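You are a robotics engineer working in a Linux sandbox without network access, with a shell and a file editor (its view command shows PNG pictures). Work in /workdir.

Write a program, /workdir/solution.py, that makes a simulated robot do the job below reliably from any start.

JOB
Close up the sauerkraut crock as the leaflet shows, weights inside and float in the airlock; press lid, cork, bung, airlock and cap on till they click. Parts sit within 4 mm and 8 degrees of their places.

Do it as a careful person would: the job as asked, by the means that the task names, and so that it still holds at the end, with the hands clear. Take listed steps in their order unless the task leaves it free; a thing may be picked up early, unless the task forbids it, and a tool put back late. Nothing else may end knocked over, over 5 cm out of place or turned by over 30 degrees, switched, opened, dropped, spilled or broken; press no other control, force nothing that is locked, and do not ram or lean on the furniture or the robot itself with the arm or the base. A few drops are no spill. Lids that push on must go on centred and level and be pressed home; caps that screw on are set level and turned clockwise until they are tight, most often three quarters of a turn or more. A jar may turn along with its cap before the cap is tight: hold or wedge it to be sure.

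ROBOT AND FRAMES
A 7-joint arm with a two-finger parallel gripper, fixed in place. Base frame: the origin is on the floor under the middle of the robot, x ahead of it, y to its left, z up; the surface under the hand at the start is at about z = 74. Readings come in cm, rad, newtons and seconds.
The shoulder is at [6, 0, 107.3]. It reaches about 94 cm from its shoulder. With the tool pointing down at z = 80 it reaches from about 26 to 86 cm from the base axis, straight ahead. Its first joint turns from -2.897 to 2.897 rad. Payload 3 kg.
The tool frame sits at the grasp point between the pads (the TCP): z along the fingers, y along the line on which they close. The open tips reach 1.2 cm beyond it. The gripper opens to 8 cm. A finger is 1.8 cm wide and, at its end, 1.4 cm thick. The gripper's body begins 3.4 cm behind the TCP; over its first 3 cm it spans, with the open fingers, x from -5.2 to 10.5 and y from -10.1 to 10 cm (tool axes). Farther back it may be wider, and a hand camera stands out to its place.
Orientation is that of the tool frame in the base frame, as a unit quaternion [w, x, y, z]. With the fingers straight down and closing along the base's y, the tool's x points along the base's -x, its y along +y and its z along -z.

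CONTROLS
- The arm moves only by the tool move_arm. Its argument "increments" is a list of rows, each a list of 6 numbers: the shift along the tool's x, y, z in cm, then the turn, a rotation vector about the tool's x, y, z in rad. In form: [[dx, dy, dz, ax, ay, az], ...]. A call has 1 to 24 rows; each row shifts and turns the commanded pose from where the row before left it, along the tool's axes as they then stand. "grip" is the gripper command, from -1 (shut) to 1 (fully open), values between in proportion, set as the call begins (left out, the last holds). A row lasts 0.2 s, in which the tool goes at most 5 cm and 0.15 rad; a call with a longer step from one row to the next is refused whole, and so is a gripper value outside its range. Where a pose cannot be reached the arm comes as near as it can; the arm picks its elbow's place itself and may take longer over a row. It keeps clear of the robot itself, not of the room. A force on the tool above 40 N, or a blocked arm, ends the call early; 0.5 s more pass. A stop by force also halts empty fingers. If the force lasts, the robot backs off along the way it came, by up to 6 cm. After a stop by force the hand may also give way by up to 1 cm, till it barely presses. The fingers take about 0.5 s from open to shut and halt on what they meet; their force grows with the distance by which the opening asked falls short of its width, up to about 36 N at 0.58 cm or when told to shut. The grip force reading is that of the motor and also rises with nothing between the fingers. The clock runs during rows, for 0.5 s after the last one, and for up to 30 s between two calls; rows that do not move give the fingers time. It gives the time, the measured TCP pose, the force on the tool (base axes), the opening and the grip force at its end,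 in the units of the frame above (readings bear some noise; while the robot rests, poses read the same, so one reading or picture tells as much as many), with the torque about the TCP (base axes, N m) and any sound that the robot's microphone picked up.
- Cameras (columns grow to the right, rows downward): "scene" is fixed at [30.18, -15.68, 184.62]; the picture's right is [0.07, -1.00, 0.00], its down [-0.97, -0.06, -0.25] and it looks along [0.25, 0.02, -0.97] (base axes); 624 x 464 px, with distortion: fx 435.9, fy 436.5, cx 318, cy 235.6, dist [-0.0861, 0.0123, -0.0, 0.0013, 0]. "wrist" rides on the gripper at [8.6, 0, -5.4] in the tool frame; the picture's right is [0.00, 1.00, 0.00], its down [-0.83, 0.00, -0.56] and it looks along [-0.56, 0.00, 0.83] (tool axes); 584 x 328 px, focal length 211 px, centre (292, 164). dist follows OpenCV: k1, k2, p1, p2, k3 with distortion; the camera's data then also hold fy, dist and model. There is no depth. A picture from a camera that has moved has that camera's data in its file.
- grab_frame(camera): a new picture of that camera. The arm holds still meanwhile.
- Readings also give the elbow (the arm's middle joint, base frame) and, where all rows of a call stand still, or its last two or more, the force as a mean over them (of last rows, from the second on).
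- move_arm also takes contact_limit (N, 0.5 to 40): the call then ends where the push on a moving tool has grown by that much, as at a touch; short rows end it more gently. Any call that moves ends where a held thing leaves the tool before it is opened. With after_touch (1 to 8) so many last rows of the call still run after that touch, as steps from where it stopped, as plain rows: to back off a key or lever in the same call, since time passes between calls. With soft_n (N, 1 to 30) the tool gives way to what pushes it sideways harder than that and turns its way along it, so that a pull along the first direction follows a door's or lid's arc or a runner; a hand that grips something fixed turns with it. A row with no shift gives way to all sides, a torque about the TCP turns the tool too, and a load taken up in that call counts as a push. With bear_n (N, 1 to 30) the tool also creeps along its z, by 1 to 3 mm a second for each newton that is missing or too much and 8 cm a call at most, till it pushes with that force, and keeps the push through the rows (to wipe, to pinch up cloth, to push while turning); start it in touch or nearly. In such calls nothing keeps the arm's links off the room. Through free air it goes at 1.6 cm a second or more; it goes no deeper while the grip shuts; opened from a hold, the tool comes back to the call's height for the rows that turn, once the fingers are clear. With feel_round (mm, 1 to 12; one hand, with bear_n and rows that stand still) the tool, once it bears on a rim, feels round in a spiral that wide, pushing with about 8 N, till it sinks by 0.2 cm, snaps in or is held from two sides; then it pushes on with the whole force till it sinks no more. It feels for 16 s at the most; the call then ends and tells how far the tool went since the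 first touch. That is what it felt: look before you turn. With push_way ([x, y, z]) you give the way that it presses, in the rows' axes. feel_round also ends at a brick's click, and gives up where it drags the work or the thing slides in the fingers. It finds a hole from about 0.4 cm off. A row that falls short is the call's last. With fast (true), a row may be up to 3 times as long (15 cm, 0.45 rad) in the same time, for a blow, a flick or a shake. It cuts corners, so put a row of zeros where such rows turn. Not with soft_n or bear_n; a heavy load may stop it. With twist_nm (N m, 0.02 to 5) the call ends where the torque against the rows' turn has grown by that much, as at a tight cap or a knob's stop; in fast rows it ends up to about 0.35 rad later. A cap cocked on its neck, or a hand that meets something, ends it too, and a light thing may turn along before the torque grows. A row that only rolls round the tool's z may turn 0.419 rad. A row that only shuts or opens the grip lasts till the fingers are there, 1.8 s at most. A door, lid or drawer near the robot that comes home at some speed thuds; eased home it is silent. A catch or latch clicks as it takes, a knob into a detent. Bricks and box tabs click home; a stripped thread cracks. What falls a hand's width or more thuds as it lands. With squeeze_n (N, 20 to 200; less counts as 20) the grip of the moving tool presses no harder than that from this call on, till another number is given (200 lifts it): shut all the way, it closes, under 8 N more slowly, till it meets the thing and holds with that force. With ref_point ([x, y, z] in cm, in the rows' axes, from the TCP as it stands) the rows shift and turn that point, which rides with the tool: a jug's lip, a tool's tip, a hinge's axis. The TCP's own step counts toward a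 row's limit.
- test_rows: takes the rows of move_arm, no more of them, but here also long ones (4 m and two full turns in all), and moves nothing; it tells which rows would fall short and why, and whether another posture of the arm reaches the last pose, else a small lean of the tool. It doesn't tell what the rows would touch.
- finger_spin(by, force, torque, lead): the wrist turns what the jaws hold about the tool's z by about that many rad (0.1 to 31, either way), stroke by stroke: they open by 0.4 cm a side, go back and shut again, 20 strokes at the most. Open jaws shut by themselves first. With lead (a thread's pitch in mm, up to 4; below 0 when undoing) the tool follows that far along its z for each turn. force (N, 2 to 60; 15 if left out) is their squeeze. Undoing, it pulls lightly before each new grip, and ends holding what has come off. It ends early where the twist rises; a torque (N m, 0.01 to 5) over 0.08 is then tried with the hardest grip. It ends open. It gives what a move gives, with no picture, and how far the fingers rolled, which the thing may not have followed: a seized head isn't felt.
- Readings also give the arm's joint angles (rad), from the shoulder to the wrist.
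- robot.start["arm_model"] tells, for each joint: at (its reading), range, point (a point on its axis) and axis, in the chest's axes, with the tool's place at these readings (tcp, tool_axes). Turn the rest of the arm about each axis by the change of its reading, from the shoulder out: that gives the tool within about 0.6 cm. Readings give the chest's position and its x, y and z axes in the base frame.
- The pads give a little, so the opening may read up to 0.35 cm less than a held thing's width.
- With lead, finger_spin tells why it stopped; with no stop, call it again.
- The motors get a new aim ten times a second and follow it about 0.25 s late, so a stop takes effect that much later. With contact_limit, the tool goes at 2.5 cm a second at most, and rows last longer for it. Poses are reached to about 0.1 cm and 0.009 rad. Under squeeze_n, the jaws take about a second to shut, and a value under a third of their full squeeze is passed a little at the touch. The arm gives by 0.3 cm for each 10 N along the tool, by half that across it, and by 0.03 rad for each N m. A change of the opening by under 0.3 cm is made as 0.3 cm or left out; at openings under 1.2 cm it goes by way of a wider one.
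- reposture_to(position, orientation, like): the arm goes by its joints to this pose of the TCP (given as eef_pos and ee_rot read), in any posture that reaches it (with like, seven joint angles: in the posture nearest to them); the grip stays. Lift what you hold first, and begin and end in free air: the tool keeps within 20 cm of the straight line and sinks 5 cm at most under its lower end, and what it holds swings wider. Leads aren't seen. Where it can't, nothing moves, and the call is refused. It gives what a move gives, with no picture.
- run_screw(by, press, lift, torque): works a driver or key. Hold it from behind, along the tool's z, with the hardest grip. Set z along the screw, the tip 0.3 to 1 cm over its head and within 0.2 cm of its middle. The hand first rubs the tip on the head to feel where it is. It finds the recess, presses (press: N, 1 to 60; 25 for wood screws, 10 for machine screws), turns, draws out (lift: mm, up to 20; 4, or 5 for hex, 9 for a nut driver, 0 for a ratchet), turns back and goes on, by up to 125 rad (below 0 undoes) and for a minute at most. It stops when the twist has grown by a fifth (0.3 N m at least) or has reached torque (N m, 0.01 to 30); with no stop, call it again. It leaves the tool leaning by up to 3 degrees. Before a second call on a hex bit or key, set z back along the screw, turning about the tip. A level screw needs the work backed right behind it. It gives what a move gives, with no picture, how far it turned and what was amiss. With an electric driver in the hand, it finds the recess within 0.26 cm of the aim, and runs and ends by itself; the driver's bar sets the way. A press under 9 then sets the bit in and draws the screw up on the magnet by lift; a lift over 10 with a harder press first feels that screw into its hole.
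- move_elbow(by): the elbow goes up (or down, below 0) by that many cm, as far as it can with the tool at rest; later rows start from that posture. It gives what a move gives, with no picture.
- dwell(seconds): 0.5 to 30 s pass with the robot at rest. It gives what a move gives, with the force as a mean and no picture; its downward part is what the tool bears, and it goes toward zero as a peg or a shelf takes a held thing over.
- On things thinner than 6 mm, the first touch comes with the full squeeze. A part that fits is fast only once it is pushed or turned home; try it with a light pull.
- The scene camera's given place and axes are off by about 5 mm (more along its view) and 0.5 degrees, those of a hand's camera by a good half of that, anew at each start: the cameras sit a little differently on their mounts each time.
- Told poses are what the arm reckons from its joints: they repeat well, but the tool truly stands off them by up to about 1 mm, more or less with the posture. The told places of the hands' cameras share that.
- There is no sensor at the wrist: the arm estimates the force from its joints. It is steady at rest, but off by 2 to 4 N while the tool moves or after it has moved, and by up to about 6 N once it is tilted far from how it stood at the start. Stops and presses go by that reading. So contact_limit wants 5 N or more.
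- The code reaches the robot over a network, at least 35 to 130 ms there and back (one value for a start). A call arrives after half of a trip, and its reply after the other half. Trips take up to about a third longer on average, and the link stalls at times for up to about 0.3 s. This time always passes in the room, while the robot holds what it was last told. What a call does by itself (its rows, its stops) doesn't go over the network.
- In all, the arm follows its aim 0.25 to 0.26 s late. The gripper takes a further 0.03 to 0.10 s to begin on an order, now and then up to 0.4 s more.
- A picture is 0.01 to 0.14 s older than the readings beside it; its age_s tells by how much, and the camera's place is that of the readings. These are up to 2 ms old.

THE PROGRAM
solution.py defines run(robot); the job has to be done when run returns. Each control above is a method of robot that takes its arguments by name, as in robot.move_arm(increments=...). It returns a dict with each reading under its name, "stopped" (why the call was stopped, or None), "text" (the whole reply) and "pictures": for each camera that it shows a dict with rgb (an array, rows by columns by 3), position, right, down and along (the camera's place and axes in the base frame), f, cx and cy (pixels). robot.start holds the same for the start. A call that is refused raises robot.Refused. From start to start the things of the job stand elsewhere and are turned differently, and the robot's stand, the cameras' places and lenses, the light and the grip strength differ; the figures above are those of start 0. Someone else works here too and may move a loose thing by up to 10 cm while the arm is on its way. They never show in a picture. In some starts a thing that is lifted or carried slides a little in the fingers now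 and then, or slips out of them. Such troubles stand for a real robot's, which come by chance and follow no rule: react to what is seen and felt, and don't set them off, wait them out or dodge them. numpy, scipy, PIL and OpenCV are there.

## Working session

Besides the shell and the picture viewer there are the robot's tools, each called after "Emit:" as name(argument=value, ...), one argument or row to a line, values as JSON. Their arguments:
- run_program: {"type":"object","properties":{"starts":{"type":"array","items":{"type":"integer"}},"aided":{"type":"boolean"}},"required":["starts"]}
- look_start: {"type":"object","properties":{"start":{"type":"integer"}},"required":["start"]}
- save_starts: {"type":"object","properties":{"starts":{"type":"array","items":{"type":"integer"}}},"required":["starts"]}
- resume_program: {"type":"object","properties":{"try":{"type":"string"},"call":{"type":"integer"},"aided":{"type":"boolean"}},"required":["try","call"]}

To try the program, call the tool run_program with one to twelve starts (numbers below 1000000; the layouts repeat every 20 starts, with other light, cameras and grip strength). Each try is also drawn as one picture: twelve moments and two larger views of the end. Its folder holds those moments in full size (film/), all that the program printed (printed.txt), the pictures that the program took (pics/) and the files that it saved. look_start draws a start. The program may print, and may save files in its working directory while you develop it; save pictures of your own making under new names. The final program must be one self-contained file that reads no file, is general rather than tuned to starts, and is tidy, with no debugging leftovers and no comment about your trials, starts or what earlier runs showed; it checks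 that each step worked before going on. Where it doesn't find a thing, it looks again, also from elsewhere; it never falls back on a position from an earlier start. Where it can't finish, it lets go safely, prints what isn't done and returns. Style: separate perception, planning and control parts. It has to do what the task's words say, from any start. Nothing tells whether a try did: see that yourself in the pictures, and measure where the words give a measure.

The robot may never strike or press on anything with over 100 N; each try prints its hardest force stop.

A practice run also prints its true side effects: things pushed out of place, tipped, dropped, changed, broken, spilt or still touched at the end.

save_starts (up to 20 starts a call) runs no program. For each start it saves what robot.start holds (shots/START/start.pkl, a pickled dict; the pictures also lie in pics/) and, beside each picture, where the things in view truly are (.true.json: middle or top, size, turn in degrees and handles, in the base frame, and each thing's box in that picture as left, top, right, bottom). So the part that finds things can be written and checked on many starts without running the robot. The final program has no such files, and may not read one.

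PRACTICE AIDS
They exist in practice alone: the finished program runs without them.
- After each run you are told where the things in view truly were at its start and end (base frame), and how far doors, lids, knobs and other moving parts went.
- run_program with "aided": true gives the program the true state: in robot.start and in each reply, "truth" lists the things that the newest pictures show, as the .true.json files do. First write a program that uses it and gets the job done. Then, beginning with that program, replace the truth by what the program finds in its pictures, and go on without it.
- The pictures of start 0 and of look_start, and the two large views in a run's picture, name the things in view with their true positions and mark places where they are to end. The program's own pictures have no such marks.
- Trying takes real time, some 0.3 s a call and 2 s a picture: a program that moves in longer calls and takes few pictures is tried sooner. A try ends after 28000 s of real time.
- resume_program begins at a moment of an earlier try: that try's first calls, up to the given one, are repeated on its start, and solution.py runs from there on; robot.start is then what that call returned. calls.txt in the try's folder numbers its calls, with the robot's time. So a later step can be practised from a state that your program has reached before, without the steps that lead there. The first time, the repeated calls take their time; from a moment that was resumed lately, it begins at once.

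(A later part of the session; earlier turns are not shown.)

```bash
        kept, slid = (refine(each, [view], others, IN_HAND, axes) for each in (thing, slid))
        has_slid = support(slid, [view], others) > support(kept, [view], others) + 0.08
        self.load = (slid if has_slid else kept).moved(inv(view.tool))

    def seated_part(self, name, spin, views):
        """The part as the views show it on or near its seat, or None."""
        thing, others = Thing(kind_of(name), self.seat(name, spin)), self.others(name)
        thing = refine(scan(thing, views, others, 0.6, 0.15 * thing.has_heading), views, others, ON_SEAT)
        return thing if support(thing, views, others) > 0.6 * FAIR_SUPPORT[thing.kind] else None


E
sed -i 's/^import collections/import collections\nimport copy/' 00_head.py
python - <<'E'
s=open('/workdir/src/45_plan.py').read()
s=s.replace('''    def __init__(self, kinematics, scene):
        self.kin, self.scene = kinematics, scene
''','''    def __init__(self, kinematics, camera, scene):
        self.kin, self.camera, self.scene = kinematics, camera, scene
''')
a=s.index('    def set_downs'); b=s.index('    def direct_pick')
s=s[:a]+'''    def set_downs(self, name, load, places, opening, height):
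        """The ways to bring a load, given in the hand's frame, down from that height to each place."""
        goals = [place @ inv(load.pose) for place in places]
        hovers = [shifted(goal, height * Z) for goal in goals]
        return self.ways(goals, hovers, [opening] * len(goals), self.room(name), load)

    def fitting(self, name, load, width, posture, spins=SPINS):
        """The best way to fit the load in the crock, and how far it is then turned on its seat."""
        crock = self.scene.things["crock"]
        spins = [0.0] if name == "second weight" else spins
        places = [shifted(self.scene.seat(name, spin), FALLS.get(name, 0.0) * Z) for spin in spins]
        ways = self.set_downs(name, load, places, width + SLACK, entry_depth(name) + 1.0)
        costs = np.array([way.cost + travel(way.posture, posture) for way in ways])
        if name == "first weight":
            opposite = [shifted(way.goal, 2 * (crock.middle - way.goal[:3, 3]) * [1, 1, 0]) for way in ways]
            costs += self.kin.inverse(opposite)[1]
        if name == "lid":
            costs += [1.5 * max(place[:3, 0] @ unit(crock.middle - self.kin.shoulder) + 0.3, 0) for place in places]
        best = costs.argmin()
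        return ways[best]._replace(cost=costs[best]), spins[best]

'''+s[b:]
s+='''
    def free_spots(self, name):
        """Places on the table within easy reach and far from other things, the best first."""
        spots = np.array([self.kin.shoulder * [1, 1, 0] + out * level(azimuth) + TABLE * Z
                          for out in (42, 48, 54, 60, 66) for azimuth in np.arange(-60, 100, 6) * DEG])
        free = np.minimum(self.room(name).tree.query(spots)[0], depth_within(self.scene.table, spots))
        from_crock = norm((spots - self.scene.things["crock"].middle)[:, :2], axis=1)
        costs = (np.maximum(14 - free, 0) / 3 + np.maximum(28 - from_crock, 0) / 4
                 + np.abs(norm((spots - self.kin.shoulder)[:, :2], axis=1) - 54) / 12
                 + norm(spots - self.scene.things[name].middle, axis=1) / 60)
        return [spots[i] for i in np.argsort(costs) if free[i] > 7]

    def parking(self, name, picks):
        """A pick and a way to set the part down where it can be taken as it is fitted; or None."""
        for pick, spot in itertools.product(picks[:12:3], self.free_spots(name)[:8:2]):
            load = Thing(kind_of(name), pick.grasp.held)
            taken = load.moved(pick.grasp.tool)
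            there = taken.moved(pose((spot - taken.middle) * [1, 1, 0]))
            places = [there.turned(spin) for spin in SPINS]
            ways = self.set_downs(name, load, [place.pose for place in places], pick.grasp.opening, 2.0)
            facing = np.array([place.pose[:3, 2] @ unit((spot - self.kin.shoulder) * [1, 1, 0]) for place in places])
            costs = [way.cost + travel(way.posture, pick.way.posture) for way in ways] + 1.5 * facing
            for i in np.argsort(costs)[:2]:
                if np.isfinite(costs[i]) and self.direct_pick(name, self.picks(name, places[i], ways[i].posture)):
                    return pick, ways[i]
        return None

    def gets_harder(self, name, posture):
        """Whether a part will be much harder to get at once the parts before it are on the crock."""
        def best(planner):
            return min([pick.cost for pick in planner.picks(name, self.scene.things[name], posture)] + [np.inf])

        later = best(Planner(self.kin, self.camera, self.scene.foreseen(name)))
        return later > 6 and best(self) < later - 3

    def thumb_press(self, top, opening, posture):
        """The best way to set the fingertips on a point from above."""
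        goals = [pose(top + tip_reach(R, 0.0, -Z) * Z, R) for R in map(tool_axes, SPINS[::2])]
        ways = self.ways(goals, [shifted(goal, 1.5 * Z) for goal in goals], [opening] * len(goals), self.room("crock"))
        return min(ways, key=lambda way: way.cost + travel(way.posture, posture))

    def free_poses(self, tools, opening, gap):
        """Postures for poses in free air, and their cost, which is infinite with less than that gap."""
        room, (q, costs) = self.room(), self.kin.inverse(tools)
        for i, balls in enumerate(self.kin.balls(q)):
            if np.isfinite(costs[i]):
                costs[i] += crowding(room.transit_gap(tools[i], balls, opening, self.scene.load), gap, 2 * gap)
        return q, costs

    def viewpoint(self, name, thing, distance, opening, posture, used=()):
        """A posture that shows a thing well, steeply from above and from no side used before; or None."""
        azimuth, mount = heading(thing.middle - self.kin.shoulder), self.camera.mount
        rays = [(side, -0.15, 1) for side in ((0, -0.85, 0.85) if self.scene.load else (0,))]
        tools = []
        for ray, yaw, pitch in itertools.product(rays, np.arange(-3, 5) * 0.6, (-0.7, -0.45, -0.2, 0.05, 0.3)):
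            R = tool_axes(azimuth + yaw, pitch)
            tools.append(pose(thing.middle - R @ apply(mount, distance * unit(ray)), R))
        q, costs = self.free_poses(tools, opening, 2.5)
        for i in np.flatnonzero(np.isfinite(costs)):
            sight = Sight(self.camera, tools[i], opening)
            back = sight.eye - thing.middle
            costs[i] += (travel(q[i], posture) + 2 * angle_between(back, Z) ** 2
                         + 8 * (1 - sight.share_shown(thing, self.scene.in_the_way(name, tools[i])))
                         + sum(12 * max(0.5 - angle_between(back, eye - thing.middle), 0) for eye in used))
        return q[costs.argmin()] if np.isfinite(costs.min()) else None

    def station(self, out, azimuth, height, pitch, opening):
        """The posture that holds the camera at that place round the shoulder, or None if it isn't safe."""
        R = tool_axes(azimuth, pitch)
        eye = self.kin.shoulder * [1, 1, 0] + out * level(azimuth) + (TABLE + height) * Z
        q, costs = self.free_poses([pose(eye - R @ self.camera.mount[:3, 3], R)], opening, 2.0)
        return q[0] if np.isfinite(costs[0]) else None

    def route(self, start, end, opening):
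        """Postures in short steps from start to end: straight, or else up and drawn in on the way."""
        room, tried = self.room(), []
        for shares, rise, reach in (((), 0, 0), ((0.5,), 8, 66), ((0.1, 0.9), 8, 60), ((0, 0.5, 1), 16, 50)):
            stops = [start + share * (end - start) for share in shares]
            if stops:
                tools = [self.drawn_in(shifted(tool, rise * Z), reach) for tool in self.kin.forward(np.array(stops))[0]]
                stops = list(self.kin.inverse(tools, stops)[0])
            stops = [start] + stops + [end]
            q = in_steps(stops, 0.06)
            gaps = [room.transit_gap(tool, balls, opening, self.scene.load)
                    for tool, balls in zip(self.kin.forward(q)[0], self.kin.balls(q))]
            tried.append((min(gaps), in_steps(stops, 0.9)))
            if min(gaps) > min(3.0, gaps[0] - 0.3, gaps[-1] - 0.3):
                break
        return max(tried, key=lambda each: each[0])[1]


'''
s=s.replace('''# The hand comes in at high''','''def in_steps(stops, step):
    """Postures along the straight ways between the stops, no joint turning more than step at a time."""
    counts = [int(np.abs(b - a).max() / step) + 2 for a, b in zip(stops, stops[1:])]
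    return np.vstack([np.linspace(a, b, count)[1:] for a, b, count in zip(stops, stops[1:], counts)])


# The hand comes in at high''')
s=s.replace('''        return min(*self.gaps(tool, opening), self.arm_gap(balls), self.load_gap(tool, load))''','''        over_table = apply(tool, hand_corners(opening)[0] if load is None else load.samples(40))[:, 2].min() - TABLE
        return min(*self.gaps(tool, opening), self.arm_gap(balls), self.load_gap(tool, load), over_table / 3)''')
open('/workdir/src/45_plan.py','w').write(s)
s=open('/workdir/src/15_parts.py').read()
s=s.replace('''CLICKS = {''','''# The height of the rim that each kind has to pass; the float falls the rest of its way from the airlock's.
RIMS = {"plate": 12.0, "weight": 12.0, "lid": 12.0, "cork": 14.0, "bung": 14.8, "airlock": 16.25, "float": 22.5,
        "cap": 22.5}
FALLS = {"float": 2.1}
CLICKS = {''').replace('''def crock_with''','''def entry_depth(name):
    """How far a part's foot goes down past its rim before it is let go."""
    return RIMS[kind_of(name)] - SEATS[name][2, 3] - FALLS.get(name, 0.0)


def crock_with''')
open('/workdir/src/15_parts.py','w').write(s)
s=open('/workdir/src/42_grasps.py').read()
s=s.replace("SPINS = np","SLACK = 0.9  # how much wider than a part the jaws open to let it go\nSPINS = np")
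open('/workdir/src/42_grasps.py','w').write(s)
E
cat > 50_arm.py <<'E'
# ======================================================================================
# Control
# ======================================================================================


class Setback(Exception):
    """A step went wrong and is to be tried anew."""


class Slipped(Setback):
    """The part in the hand is gone."""


def tool_pose(reading):
    return pose(reading["eef_pos"], Rotation.from_quat(np.roll(reading["ee_rot"], -1)).as_matrix())


class Arm:
    """The arm, its gripper and its camera."""

    STILL = [0.0] * 6

    def __init__(self, robot):
        self.robot, self.held_width, self.clicks = robot, None, 0
        self.note(robot.start)
        self.camera = Camera(robot.start["pictures"]["wrist"], self.tool)

    def note(self, reply):
        """Takes in a reply's readings; tells whether the call was stopped."""
        self.tool, self.posture = tool_pose(reply), np.array(reply["joint angles"])
        self.opening = reply["gripper_width"]
        self.clicks += any(line.startswith("heard") and ("snap" in line or "click" in line)
                           for line in reply["text"].splitlines())
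        if self.held_width and self.opening < 0.4 * self.held_width:
            self.held_width = None
            raise Slipped("it slipped out of the fingers")
        return bool(reply["stopped"])

    def move(self, goal, step=2.5, **options):
        """Goes straight to a pose, by step cm a row; tells whether it got there unhindered."""
        distance, angle = apart(self.tool, goal)
        left = int(max(distance / step, angle / 0.1)) + 1
        while left:
            poses = [between(self.tool, goal, k / left) for k in range(min(left, 24) + 1)]
            steps = [inv(a) @ b for a, b in zip(poses, poses[1:])]
            rows = [[float(v) for v in (*each[:3, 3], *rotvec(each[:3, :3]))] for each in steps]
            if self.note(self.robot.move_arm(increments=rows, **options)):
                return False
            left -= len(rows)
        return True

    def shift(self, by, step=2.5, **options):
        return self.move(shifted(self.tool, by), step, **options)

    def swing(self, tool, posture):
        """Goes by the joints to a pose in free air; tells whether it got there unhindered."""
        orientation = np.roll(Rotation.from_matrix(tool[:3, :3]).as_quat(), 1)
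        try:
            return not self.note(self.robot.reposture_to(
                position=tool[:3, 3].tolist(), orientation=orientation.tolist(), like=posture.tolist()))
        except self.robot.Refused:
            return self.move(tool)

    def open(self, width):
        self.held_width = None
        self.note(self.robot.move_arm(increments=[self.STILL], grip=float(np.clip(width / 4 - 1, -1, 1))))

    def grasp(self):
        self.note(self.robot.move_arm(increments=[self.STILL], grip=-1))
        self.held_width = self.opening

    def touch_down(self, depth):
        """Lowers the hand gently by at most depth; tells whether it met something."""
        return not self.shift(-depth * Z, 0.12, contact_limit=6)

    def press(self, force, **options):
        """Bears straight down with that force."""
        down = (self.tool[:3, :3].T @ -Z).tolist()
        self.note(self.robot.move_arm(increments=[self.STILL] * 10, bear_n=force, push_way=down, **options))

    def look(self):
        self.note(self.robot.dwell(seconds=0.5))
        rgb = self.robot.grab_frame(camera="wrist")["pictures"]["wrist"]["rgb"]
        return View(self.camera, self.tool, self.opening, rgb)


E
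cat > 60_job.py <<'E'
# ======================================================================================
# The job
# ======================================================================================

ATTEMPTS = 6
PRESS_FORCE = 28

# Camera stations round the shoulder: distance, azimuth in degrees, height over the table, pitch.
FIRST_ROUND = ([(46, azimuth, 39, -0.45) for azimuth in (40, 62, 84)]
               + [(63, azimuth, 39, -0.2) for azimuth in range(88, -50, -19)]
               + [(46, azimuth, 39, -0.45) for azimuth in (-38, -12, 14)])
SECOND_ROUND = ([(36, azimuth, 34, -0.55) for azimuth in range(-45, 100, 24)]
                + [(54, azimuth, 30, -0.45) for azimuth in range(92, -55, -18)]
                + [(70, azimuth, 36, -0.1) for azimuth in range(-40, 95, 15)])


class Job:
    """The leaflet's steps, each checked before the next begins."""

    def __init__(self, robot):
        self.arm, self.kin = Arm(robot), Kinematics(robot.start)
        self.scene = Scene(self.kin.shoulder)
        self.planner = Planner(self.kin, self.arm.camera, self.scene)
        self.scene.things["scene camera"] = Thing("camera", pose(robot.start["pictures"]["scene"]["position"]))
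        self.first_view = View(self.arm.camera, self.arm.tool, self.arm.opening, robot.start["pictures"]["wrist"]["rgb"])

    # ---- getting about and looking

    def go_to(self, posture):
        for q in self.planner.route(self.arm.posture, posture, self.arm.opening):
            if not self.arm.swing(self.kin.forward(q[None])[0][0], q):
                raise Setback("the arm met something on its way")

    def rise(self):
        """Lifts the hand to where it passes over the things."""
        self.arm.move(self.planner.drawn_in(self.planner.raised(self.arm.tool, self.scene.load)))

    def tour(self, stations, views):
        """Adds a view from each station that lies safely over the table as far as it is known."""
        for out, azimuth, height, pitch in stations:
            posture = self.planner.station(out, azimuth * DEG, height, pitch, self.arm.opening)
            if posture is not None:
                self.go_to(posture)
                views.append(self.arm.look())
                self.scene.map_table(views)
        return views

    def survey(self):
        """Calibrates the camera, and finds the table and the things on it."""
        self.scene.map_table([self.first_view])
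        self.arm.open(1.5)
        views = self.tour(FIRST_ROUND, [self.first_view])
        calibrate(self.arm.camera, views)
        self.scene.search(SEARCH_ORDER, views)
        missing = [name for name in SEARCH_ORDER if name not in self.scene.things]
        if missing:
            self.scene.search(missing, self.tour(SECOND_ROUND, views))

    def view_of(self, name, thing, distance, earlier=()):
        """A new view of a thing, from another side than the earlier ones."""
        for farther in (0, 8, 16):
            posture = self.planner.viewpoint(name, thing, distance + farther, self.arm.opening, self.arm.posture,
                                             [view.eye for view in earlier])
            if posture is not None:
                self.go_to(posture)
                return self.arm.look()
        raise Setback(f"there is no place from which to see the {name}")

    def watch_crock(self):
        views = []
        for distance in (20, 30, 34, 38):
            views.append(self.view_of("crock", self.scene.things["crock"], distance, views))
            if self.scene.locate("crock", views[-1:]) or (len(views) > 1 and self.scene.trace_crock(views[-1:])):
                return views[-1]
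        raise Setback("the crock is not to be seen")

    def seek(self, name, last_seen):
        """Finds a part again: round where it was last seen, then all over the table."""
        self.scene.things.pop(name, None)
        views = []
        for _ in range(3 if last_seen else 0):
            views.append(self.view_of(name, last_seen, 32, views))
            self.scene.search([name], views, last_seen.middle)
            if name in self.scene.things:
                return
        for stations in (FIRST_ROUND, SECOND_ROUND):
            self.rise()
            self.scene.search([name], self.tour(stations, views))
            if name in self.scene.things:
                return
        raise Impasse(f"the {name} is nowhere to be seen")

    def watch(self, name):
        """A close view that bears out a part's pose, and those of the things round it."""
        for _ in range(4):
            if name not in self.scene.things:
                self.seek(name, None)
            thing, views = self.scene.things[name], []
            for distance in (24, 20):
                views.append(self.view_of(name, thing, distance, views))
                if self.scene.locate(name, views[-1:]):
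                    self.check_neighbours(name, views[-1])
                    return views[-1]
            self.scene.mirages.append(thing)
            self.seek(name, thing)
        raise Setback("it is not where it seemed to be")

    def check_neighbours(self, name, view):
        """Follows the things beside a part that are no longer where they were."""
        for other, thing in list(self.scene.things.items()):
            near = norm((thing.middle - self.scene.things[name].middle)[:2]) < 28
            if (other in SEARCH_ORDER and other != name and near
                    and view.share_shown(thing, self.scene.others(other)) > 0.8
                    and support(thing, [view], self.scene.others(other)) < 0.5 * FAIR_SUPPORT[thing.kind]):
                if other == "crock":
                    self.scene.trace_crock([view])
                elif not self.scene.locate(other, [view]):
                    self.scene.search([other], [view], thing.middle)

    # ---- taking parts

    def take(self, name, pick, view):
        """Grasps and lifts a part that the view has shown."""
        arm, scene, planned = self.arm, self.scene, self.scene.things[name]
        arm.open(pick.grasp.opening)
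        self.go_to(pick.way.posture)
        if not arm.move(pick.way.hover, 1.5):
            raise Setback("the hand met something over it")
        close = arm.look()
        if close.share_shown(planned, scene.others(name)) > 0.3 and not scene.locate(name, [view, close], 0.5):
            raise Setback("it has moved")
        correction = scene.things[name].pose @ inv(planned.pose)
        if angle_between(scene.things[name].pose[:3, 2], planned.pose[:3, 2]) > 0.3:
            raise Setback("it lies the other way round")
        goal = correction @ pick.way.goal
        arm.move(between(goal, correction @ pick.way.hover, 0.12), 0.5, contact_limit=8)
        arm.move(goal, 0.15, contact_limit=8)
        if apart(arm.tool, goal)[0] > 0.6:
            arm.move(correction @ pick.way.hover, 1.0)
            raise Setback("the fingers could not get to it")
        arm.grasp()
        if not -0.7 < arm.opening - pick.grasp.width < (0.5 if pick.grasp.style else 2.5):
            arm.open(pick.grasp.opening)
            arm.move(correction @ pick.way.hover, 1.0)
            raise Setback("the fingers missed it")
        held = inv(arm.tool) @ goal @ pick.grasp.held
        scene.load = Thing(kind_of(name), shifted(held, (pick.grasp.held[1, 3] - held[1, 3]) * Y))
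        del scene.things[name]
        arm.shift(1.5 * Z, 0.4)
        arm.move(shifted(pick.way.hover, max(arm.tool[2, 3] - pick.way.hover[2, 3], 0) * Z), 1.0)
        self.rise()

    def let_go(self, name, opening):
        """Opens the jaws and draws them up and off the part."""
        self.scene.things[name], self.scene.load = self.scene.load.moved(self.arm.tool), None
        self.arm.open(opening)
        self.arm.shift(3 * Z, 0.8)
        self.rise()

    def park(self, name, picks, view):
        """Moves a part to a free spot within easy reach."""
        plan = self.planner.parking(name, picks)
        if plan is None:
            raise Setback("the hand can't get at it")
        pick, way = plan
        self.take(name, pick, view)
        self.go_to(way.posture)
        self.arm.move(way.hover, 1.5)
        self.arm.touch_down(2.05)
        self.let_go(name, pick.grasp.opening)

    def fetch(self, name):
        """Takes a part in a grip in which it can be fitted, by way of a better spot if need be."""
        for parked in range(3):
            view = self.watch(name)
            picks = self.planner.picks(name, self.scene.things[name], self.arm.posture)
            direct = self.planner.direct_pick(name, picks)
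            if direct and (parked or direct.cost < picks[0].cost + 5):
                return self.take(name, direct, view)
            self.park(name, picks, view)
        raise Setback("it can't be gripped as it has to be fitted")

    # ---- fitting parts

    def line_up(self, name):
        """Brings the part in the hand to just over its rim; tells how it is turned on its seat."""
        arm, scene = self.arm, self.scene
        for _ in range(3):
            scene.follow_load(arm.look())
            way, spin = self.planner.fitting(name, scene.load, arm.opening, arm.posture)
            if not np.isfinite(way.cost):
                raise Setback("the hand can't bring it to its place in this grip")
            sight = Sight(arm.camera, way.hover, arm.opening)
            blind = len(seen_edges(scene.things["crock"], sight, [scene.load.moved(way.hover)])[0]) < 80
            if blind:
                self.watch_crock()
            self.go_to(way.posture)
            for height in (entry_depth(name) + 2.5, entry_depth(name) + 0.8):
                arm.move(self.hand_over_seat(name, spin, height), 1.0)
                view = arm.look()
                scene.follow_load(view)
                if not blind and not scene.locate("crock", [view], 0.4):
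                    self.rise()
                    self.watch_crock()
                    break
            else:
                arm.move(self.hand_over_seat(name, spin, entry_depth(name) + 0.4), 0.2)
                return spin
        raise Setback("the crock doesn't stay put")

    def hand_over_seat(self, name, spin, height):
        return shifted(self.scene.seat(name, spin), (FALLS.get(name, 0.0) + height) * Z) @ inv(self.scene.load.pose)

    def height_left(self, name):
        """How far the part in the hand still has to go down."""
        foot = self.scene.load.moved(self.arm.tool).pose
        return foot[2, 3] - self.scene.seat(name)[2, 3] - FALLS.get(name, 0.0)

    def insert(self, name):
        """Lowers the part in the hand into its place and, if it clicks, presses it home."""
        arm = self.arm
        for _ in range(4):
            spin = self.line_up(name)
            arm.move(self.hand_over_seat(name, spin, 0.0 if name in FALLS else -0.5), 0.12, contact_limit=6)
            if name in CLICKS:
                if self.height_left(name) > entry_depth(name) - 0.2:
                    arm.press(12, feel_round=4)
                if self.height_left(name) < entry_depth(name) - 0.2:
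                    arm.press(PRESS_FORCE)
            if self.height_left(name) < 0.35:
                return spin
            arm.shift((entry_depth(name) + 1.5 - self.height_left(name)) * Z, 0.4)
            self.rise()
            self.watch_crock()
        raise Setback("it doesn't go in")

    def thumb_press(self, name):
        """Presses a part that sits loose in its place with the fingertips."""
        part = self.scene.things[name]
        opening = {"lid": 2.0, "airlock": 1.6}.get(name, 0.0)
        way = self.planner.thumb_press(apply(part.pose, part.shape.height * Z), opening, self.arm.posture)
        if np.isfinite(way.cost):
            self.arm.open(opening)
            self.go_to(way.posture)
            self.arm.move(way.hover, 1.0)
            if self.arm.touch_down(2.5):
                self.arm.press(PRESS_FORCE + 4)
            self.arm.shift(3 * Z, 0.8)
            self.rise()

    def inspect(self, name, spin):
        """Whether the part is seen within the tolerance of its seat."""
        views = []
        for distance in (18, 22):
            views.append(self.view_of(name, Thing(kind_of(name), self.scene.seat(name, spin)), distance, views))
            self.scene.locate("crock", views)
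            part = self.scene.seated_part(name, spin, views)
            if part:
                self.scene.things[name], seat = part, self.scene.seat(name, spin)
                if apart(part.pose, seat)[0] < 0.33 and angle_between(part.pose[:3, 2], Z) < 6 * DEG:
                    return True
        return False

    def fit(self, name):
        self.fetch(name)
        clicks = self.arm.clicks
        spin = self.insert(name)
        self.let_go(name, self.arm.opening + SLACK)
        seated = self.inspect(name, spin)
        if name in CLICKS and self.arm.clicks == clicks:
            self.thumb_press(name)
            seated = self.inspect(name, spin)
        print(name, "seated", seated, "clicked", self.arm.clicks > clicks)
        if name in SETS_HEADING:
            spin = heading((inv(self.scene.things["crock"].pose) @ self.scene.things[name].pose)[:3, 0])
        self.scene.note_fitted(name, spin)

    def persist(self, step, name):
        for attempt in range(ATTEMPTS):
            try:
                return step(name)
            except Setback as setback:
                print(f"{name}: {setback}")
                if self.scene.load:
                    raise Impasse("holding")
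                self.rise()
        raise Impasse(f"the {name} could not be fitted")

    def clear_way(self, name):
        view = self.watch(name)
        self.park(name, self.planner.picks(name, self.scene.things[name], self.arm.posture), view)

    def run(self):
        self.survey()
        for name in SEATS:
            if name in self.scene.things and self.planner.gets_harder(name, self.arm.posture):
                self.persist(self.clear_way, name)
        for name in SEATS:
            self.persist(self.fit, name)


class Impasse(Exception):
    """The job can't be finished."""


def run(robot):
    Job(robot).run()
E
python - <<'E'
s=open('/workdir/src/15_parts.py').read()
s=s.replace('''    "leaflet": Shape(''','''    "camera": Shape(Lathe([(0, -8), (8, -8), (8, 8), (0, 8)], rims=[]), step=2.0),
    "leaflet": Shape(''')
open('/workdir/src/15_parts.py','w').write(s)
E
cat /workdir/dev/common.py | head -30; python - <<'E'
import pickle
L=pickle.load(open('/workdir/runs/008_start24/log.pkl','rb')); print(L[-1]['truth'][0]); print([ (t['name'],t['centre'],t['tilt']) for t in L[-1]['truth']])
E
```

```text
import pickle, json, numpy as np, cv2
def load(s):
    return pickle.load(open(f'/workdir/shots/{s}/start.pkl','rb'))
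def truth(s,cam='scene'):
    return json.load(open(f'/workdir/shots/{s}/pics/000_{cam}.true.json'))['things']
def save(name,rgb):
    cv2.imwrite('/workdir/view/'+name+'.png',cv2.cvtColor(np.ascontiguousarray(rgb).astype(np.uint8),cv2.COLOR_RGB2BGR))
def up(im,k,interp=cv2.INTER_CUBIC): return cv2.resize(im,None,fx=k,fy=k,interpolation=interp)
{'name': 'sauerkraut crock', 'centre': [53.4, 1.2, 80.0], 'size': [14.6, 14.6, 12.0], 'yaw': 7.0, 'tilt': 0, 'foot_top_z': [74.0, 86.0]}
[('sauerkraut crock', [53.4, 1.2, 80.0], 0), ('airlock float', [53.5, 1.2, 94.1], 0), ('crock lid', [53.4, 1.2, 87.0], 0), ('cork', [48.5, 1.2, 88.4], 0), ('rubber bung', [53.4, 1.2, 88.8], 0), ('airlock', [53.4, 1.2, 92.5], 0), ('airlock cap', [53.4, 1.2, 96.3], 0)]
```

```bash
cd /workdir; ls -la . src dev; wc -l src/*.py
```

```text
.:
total 56
drwxr-xr-x  9 agent agent  4096 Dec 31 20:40 .
drwxr-xr-x 22 root  root   4096 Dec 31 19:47 ..
drwxr-xr-x  2 agent agent  4096 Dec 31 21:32 dev
drwxr-xr-x  2 agent agent  4096 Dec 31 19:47 pics
drwxr-xr-x 30 agent agent  4096 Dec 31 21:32 runs
drwxr-xr-x 22 agent agent  4096 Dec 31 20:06 shots
-rw-r--r--  1 agent agent 14230 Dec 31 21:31 solution.py
drwxr-xr-x  2 agent agent  4096 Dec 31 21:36 src
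drwxr-xr-x  3 agent agent  4096 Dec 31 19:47 start0
drwxr-xr-x  2 agent agent  4096 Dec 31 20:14 view

dev:
total 1608
drwxr-xr-x 2 agent agent    4096 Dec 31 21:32 .
drwxr-xr-x 9 agent agent    4096 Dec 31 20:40 ..
-rw-r--r-- 1 agent agent   33406 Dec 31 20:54 cal1.pkl
-rw-r--r-- 1 agent agent    2061 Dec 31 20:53 cal1.py
-rw-r--r-- 1 agent agent    1212 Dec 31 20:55 col0.py
-rw-r--r-- 1 agent agent    1985 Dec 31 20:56 col1.py
-rw-r--r-- 1 agent agent 1328316 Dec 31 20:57 colours.pkl
-rw-r--r-- 1 agent agent     465 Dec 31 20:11 common.py
-rw-r--r-- 1 agent agent    1683 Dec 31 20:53 data.py
-rw-r--r-- 1 agent agent    1457 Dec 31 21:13 det0.py
-rw-r--r-- 1 agent agent     673 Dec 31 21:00 det1.py
-rw-r--r-- 1 agent agent    1160 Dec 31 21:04 det2.py
-rw-r--r-- 1 agent agent    1683 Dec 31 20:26 dimfit.pkl
-rw-r--r-- 1 agent agent    1754 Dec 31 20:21 dims.py
-rw-r--r-- 1 agent agent    1053 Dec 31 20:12 ex1.py
-rw-r--r-- 1 agent agent    1162 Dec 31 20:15 ex2.py
-rw-r--r-- 1 agent agent    1977 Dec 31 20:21 ex3.py
-rw-r--r-- 1 agent agent    3843 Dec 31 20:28 ex4.py
-rw-r--r-- 1 agent agent    1508 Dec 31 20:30 ex5.py
-rw-r--r-- 1 agent agent    2761 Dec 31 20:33 ex6.py
-rw-r--r-- 1 agent agent    1858 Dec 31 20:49 ex7.py
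-rw-r--r-- 1 agent agent     890 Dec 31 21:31 ex8.py
-rw-r--r-- 1 agent agent     886 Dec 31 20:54 fing0.py
-rw-r--r-- 1 agent agent    2283 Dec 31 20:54 fing1.py
-rw-r--r-- 1 agent agent     946 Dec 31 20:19 fit0.py
-rw-r--r-- 1 agent agent    1842 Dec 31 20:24 fitdims.py
-rw-r--r-- 1 agent agent    4289 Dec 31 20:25 fitdims2.py
-rw-r--r-- 1 agent agent   40093 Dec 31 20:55 gt.pkl
-rw-r--r-- 1 agent agent     827 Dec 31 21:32 hand0.py
-rw-r--r-- 1 agent agent     776 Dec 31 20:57 leaf0.py
-rw-r--r-- 1 agent agent     560 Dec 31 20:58 leaf1.py
-rw-r--r-- 1 agent agent    3762 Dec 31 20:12 lib0.py
-rw-r--r-- 1 agent agent    1307 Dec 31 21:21 plan0.py
-rw-r--r-- 1 agent agent    1093 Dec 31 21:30 plan1.py
-rw-r--r-- 1 agent agent    1463 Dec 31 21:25 plan2.py
-rw-r--r-- 1 agent agent    1387 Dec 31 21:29 plan3.py
-rw-r--r-- 1 agent agent     410 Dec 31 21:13 table0.pkl
-rw-r--r-- 1 agent agent     386 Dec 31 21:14 table1.pkl
-rw-r--r-- 1 agent agent     402 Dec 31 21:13 table10.pkl
-rw-r--r-- 1 agent agent     402 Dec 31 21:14 table11.pkl
-rw-r--r-- 1 agent agent     410 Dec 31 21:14 table12.pkl
-rw-r--r-- 1 agent agent     402 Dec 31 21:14 table13.pkl
-rw-r--r-- 1 agent agent     402 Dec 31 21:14 table14.pkl
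-rw-r--r-- 1 agent agent     402 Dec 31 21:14 table15.pkl
-rw-r--r-- 1 agent agent     394 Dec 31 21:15 table16.pkl
-rw-r--r-- 1 agent agent     410 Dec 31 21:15 table17.pkl
-rw-r--r-- 1 agent agent     402 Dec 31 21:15 table18.pkl
-rw-r--r-- 1 agent agent     410 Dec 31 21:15 table19.pkl
-rw-r--r-- 1 agent agent     402 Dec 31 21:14 table2.pkl
-rw-r--r-- 1 agent agent     410 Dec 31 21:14 table3.pkl
-rw-r--r-- 1 agent agent     402 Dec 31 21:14 table4.pkl
-rw-r--r-- 1 agent agent     402 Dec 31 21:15 table5.pkl
-rw-r--r-- 1 agent agent     394 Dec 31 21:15 table6.pkl
-rw-r--r-- 1 agent agent     402 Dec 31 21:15 table7.pkl
-rw-r--r-- 1 agent agent     402 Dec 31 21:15 table8.pkl
-rw-r--r-- 1 agent agent     402 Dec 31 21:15 table9.pkl
-rw-r--r-- 1 agent agent     937 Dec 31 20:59 top0.py
-rw-r--r-- 1 agent agent     385 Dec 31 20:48 v1.py
-rw-r--r-- 1 agent agent     167 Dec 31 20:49 v2.py
-rw-r--r-- 1 agent agent    2561 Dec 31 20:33 x4lib.py

src:
total 112
drwxr-xr-x 2 agent agent  4096 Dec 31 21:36 .
drwxr-xr-x 9 agent agent  4096 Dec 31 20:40 ..
-rw-r--r-- 1 agent agent  2877 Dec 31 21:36 00_head.py
-rw-r--r-- 1 agent agent  7148 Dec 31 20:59 10_shapes.py
-rw-r--r-- 1 agent agent  5996 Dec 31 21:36 15_parts.py
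-rw-r--r-- 1 agent agent  2041 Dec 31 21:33 17_hand.py
-rw-r--r-- 1 agent agent  7763 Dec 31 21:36 20_view.py
-rw-r--r-- 1 agent agent  3394 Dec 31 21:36 25_fit.py
-rw-r--r-- 1 agent agent  7884 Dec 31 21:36 30_find.py
-rw-r--r-- 1 agent agent  4677 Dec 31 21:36 35_scene.py
-rw-r--r-- 1 agent agent  4797 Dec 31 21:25 40_kin.py
-rw-r--r-- 1 agent agent  5224 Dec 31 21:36 42_grasps.py
-rw-r--r-- 1 agent agent 13787 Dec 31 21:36 45_plan.py
-rw-r--r-- 1 agent agent  3546 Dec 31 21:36 50_arm.py
-rw-r--r-- 1 agent agent 14141 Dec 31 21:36 60_job.py
  111 src/00_head.py
  155 src/10_shapes.py
  135 src/15_parts.py
   41 src/17_hand.py
  156 src/20_view.py
   66 src/25_fit.py
  158 src/30_find.py
   97 src/35_scene.py
   88 src/40_kin.py
   94 src/42_grasps.py
  233 src/45_plan.py
   86 src/50_arm.py
  307 src/60_job.py
 1727 total
```

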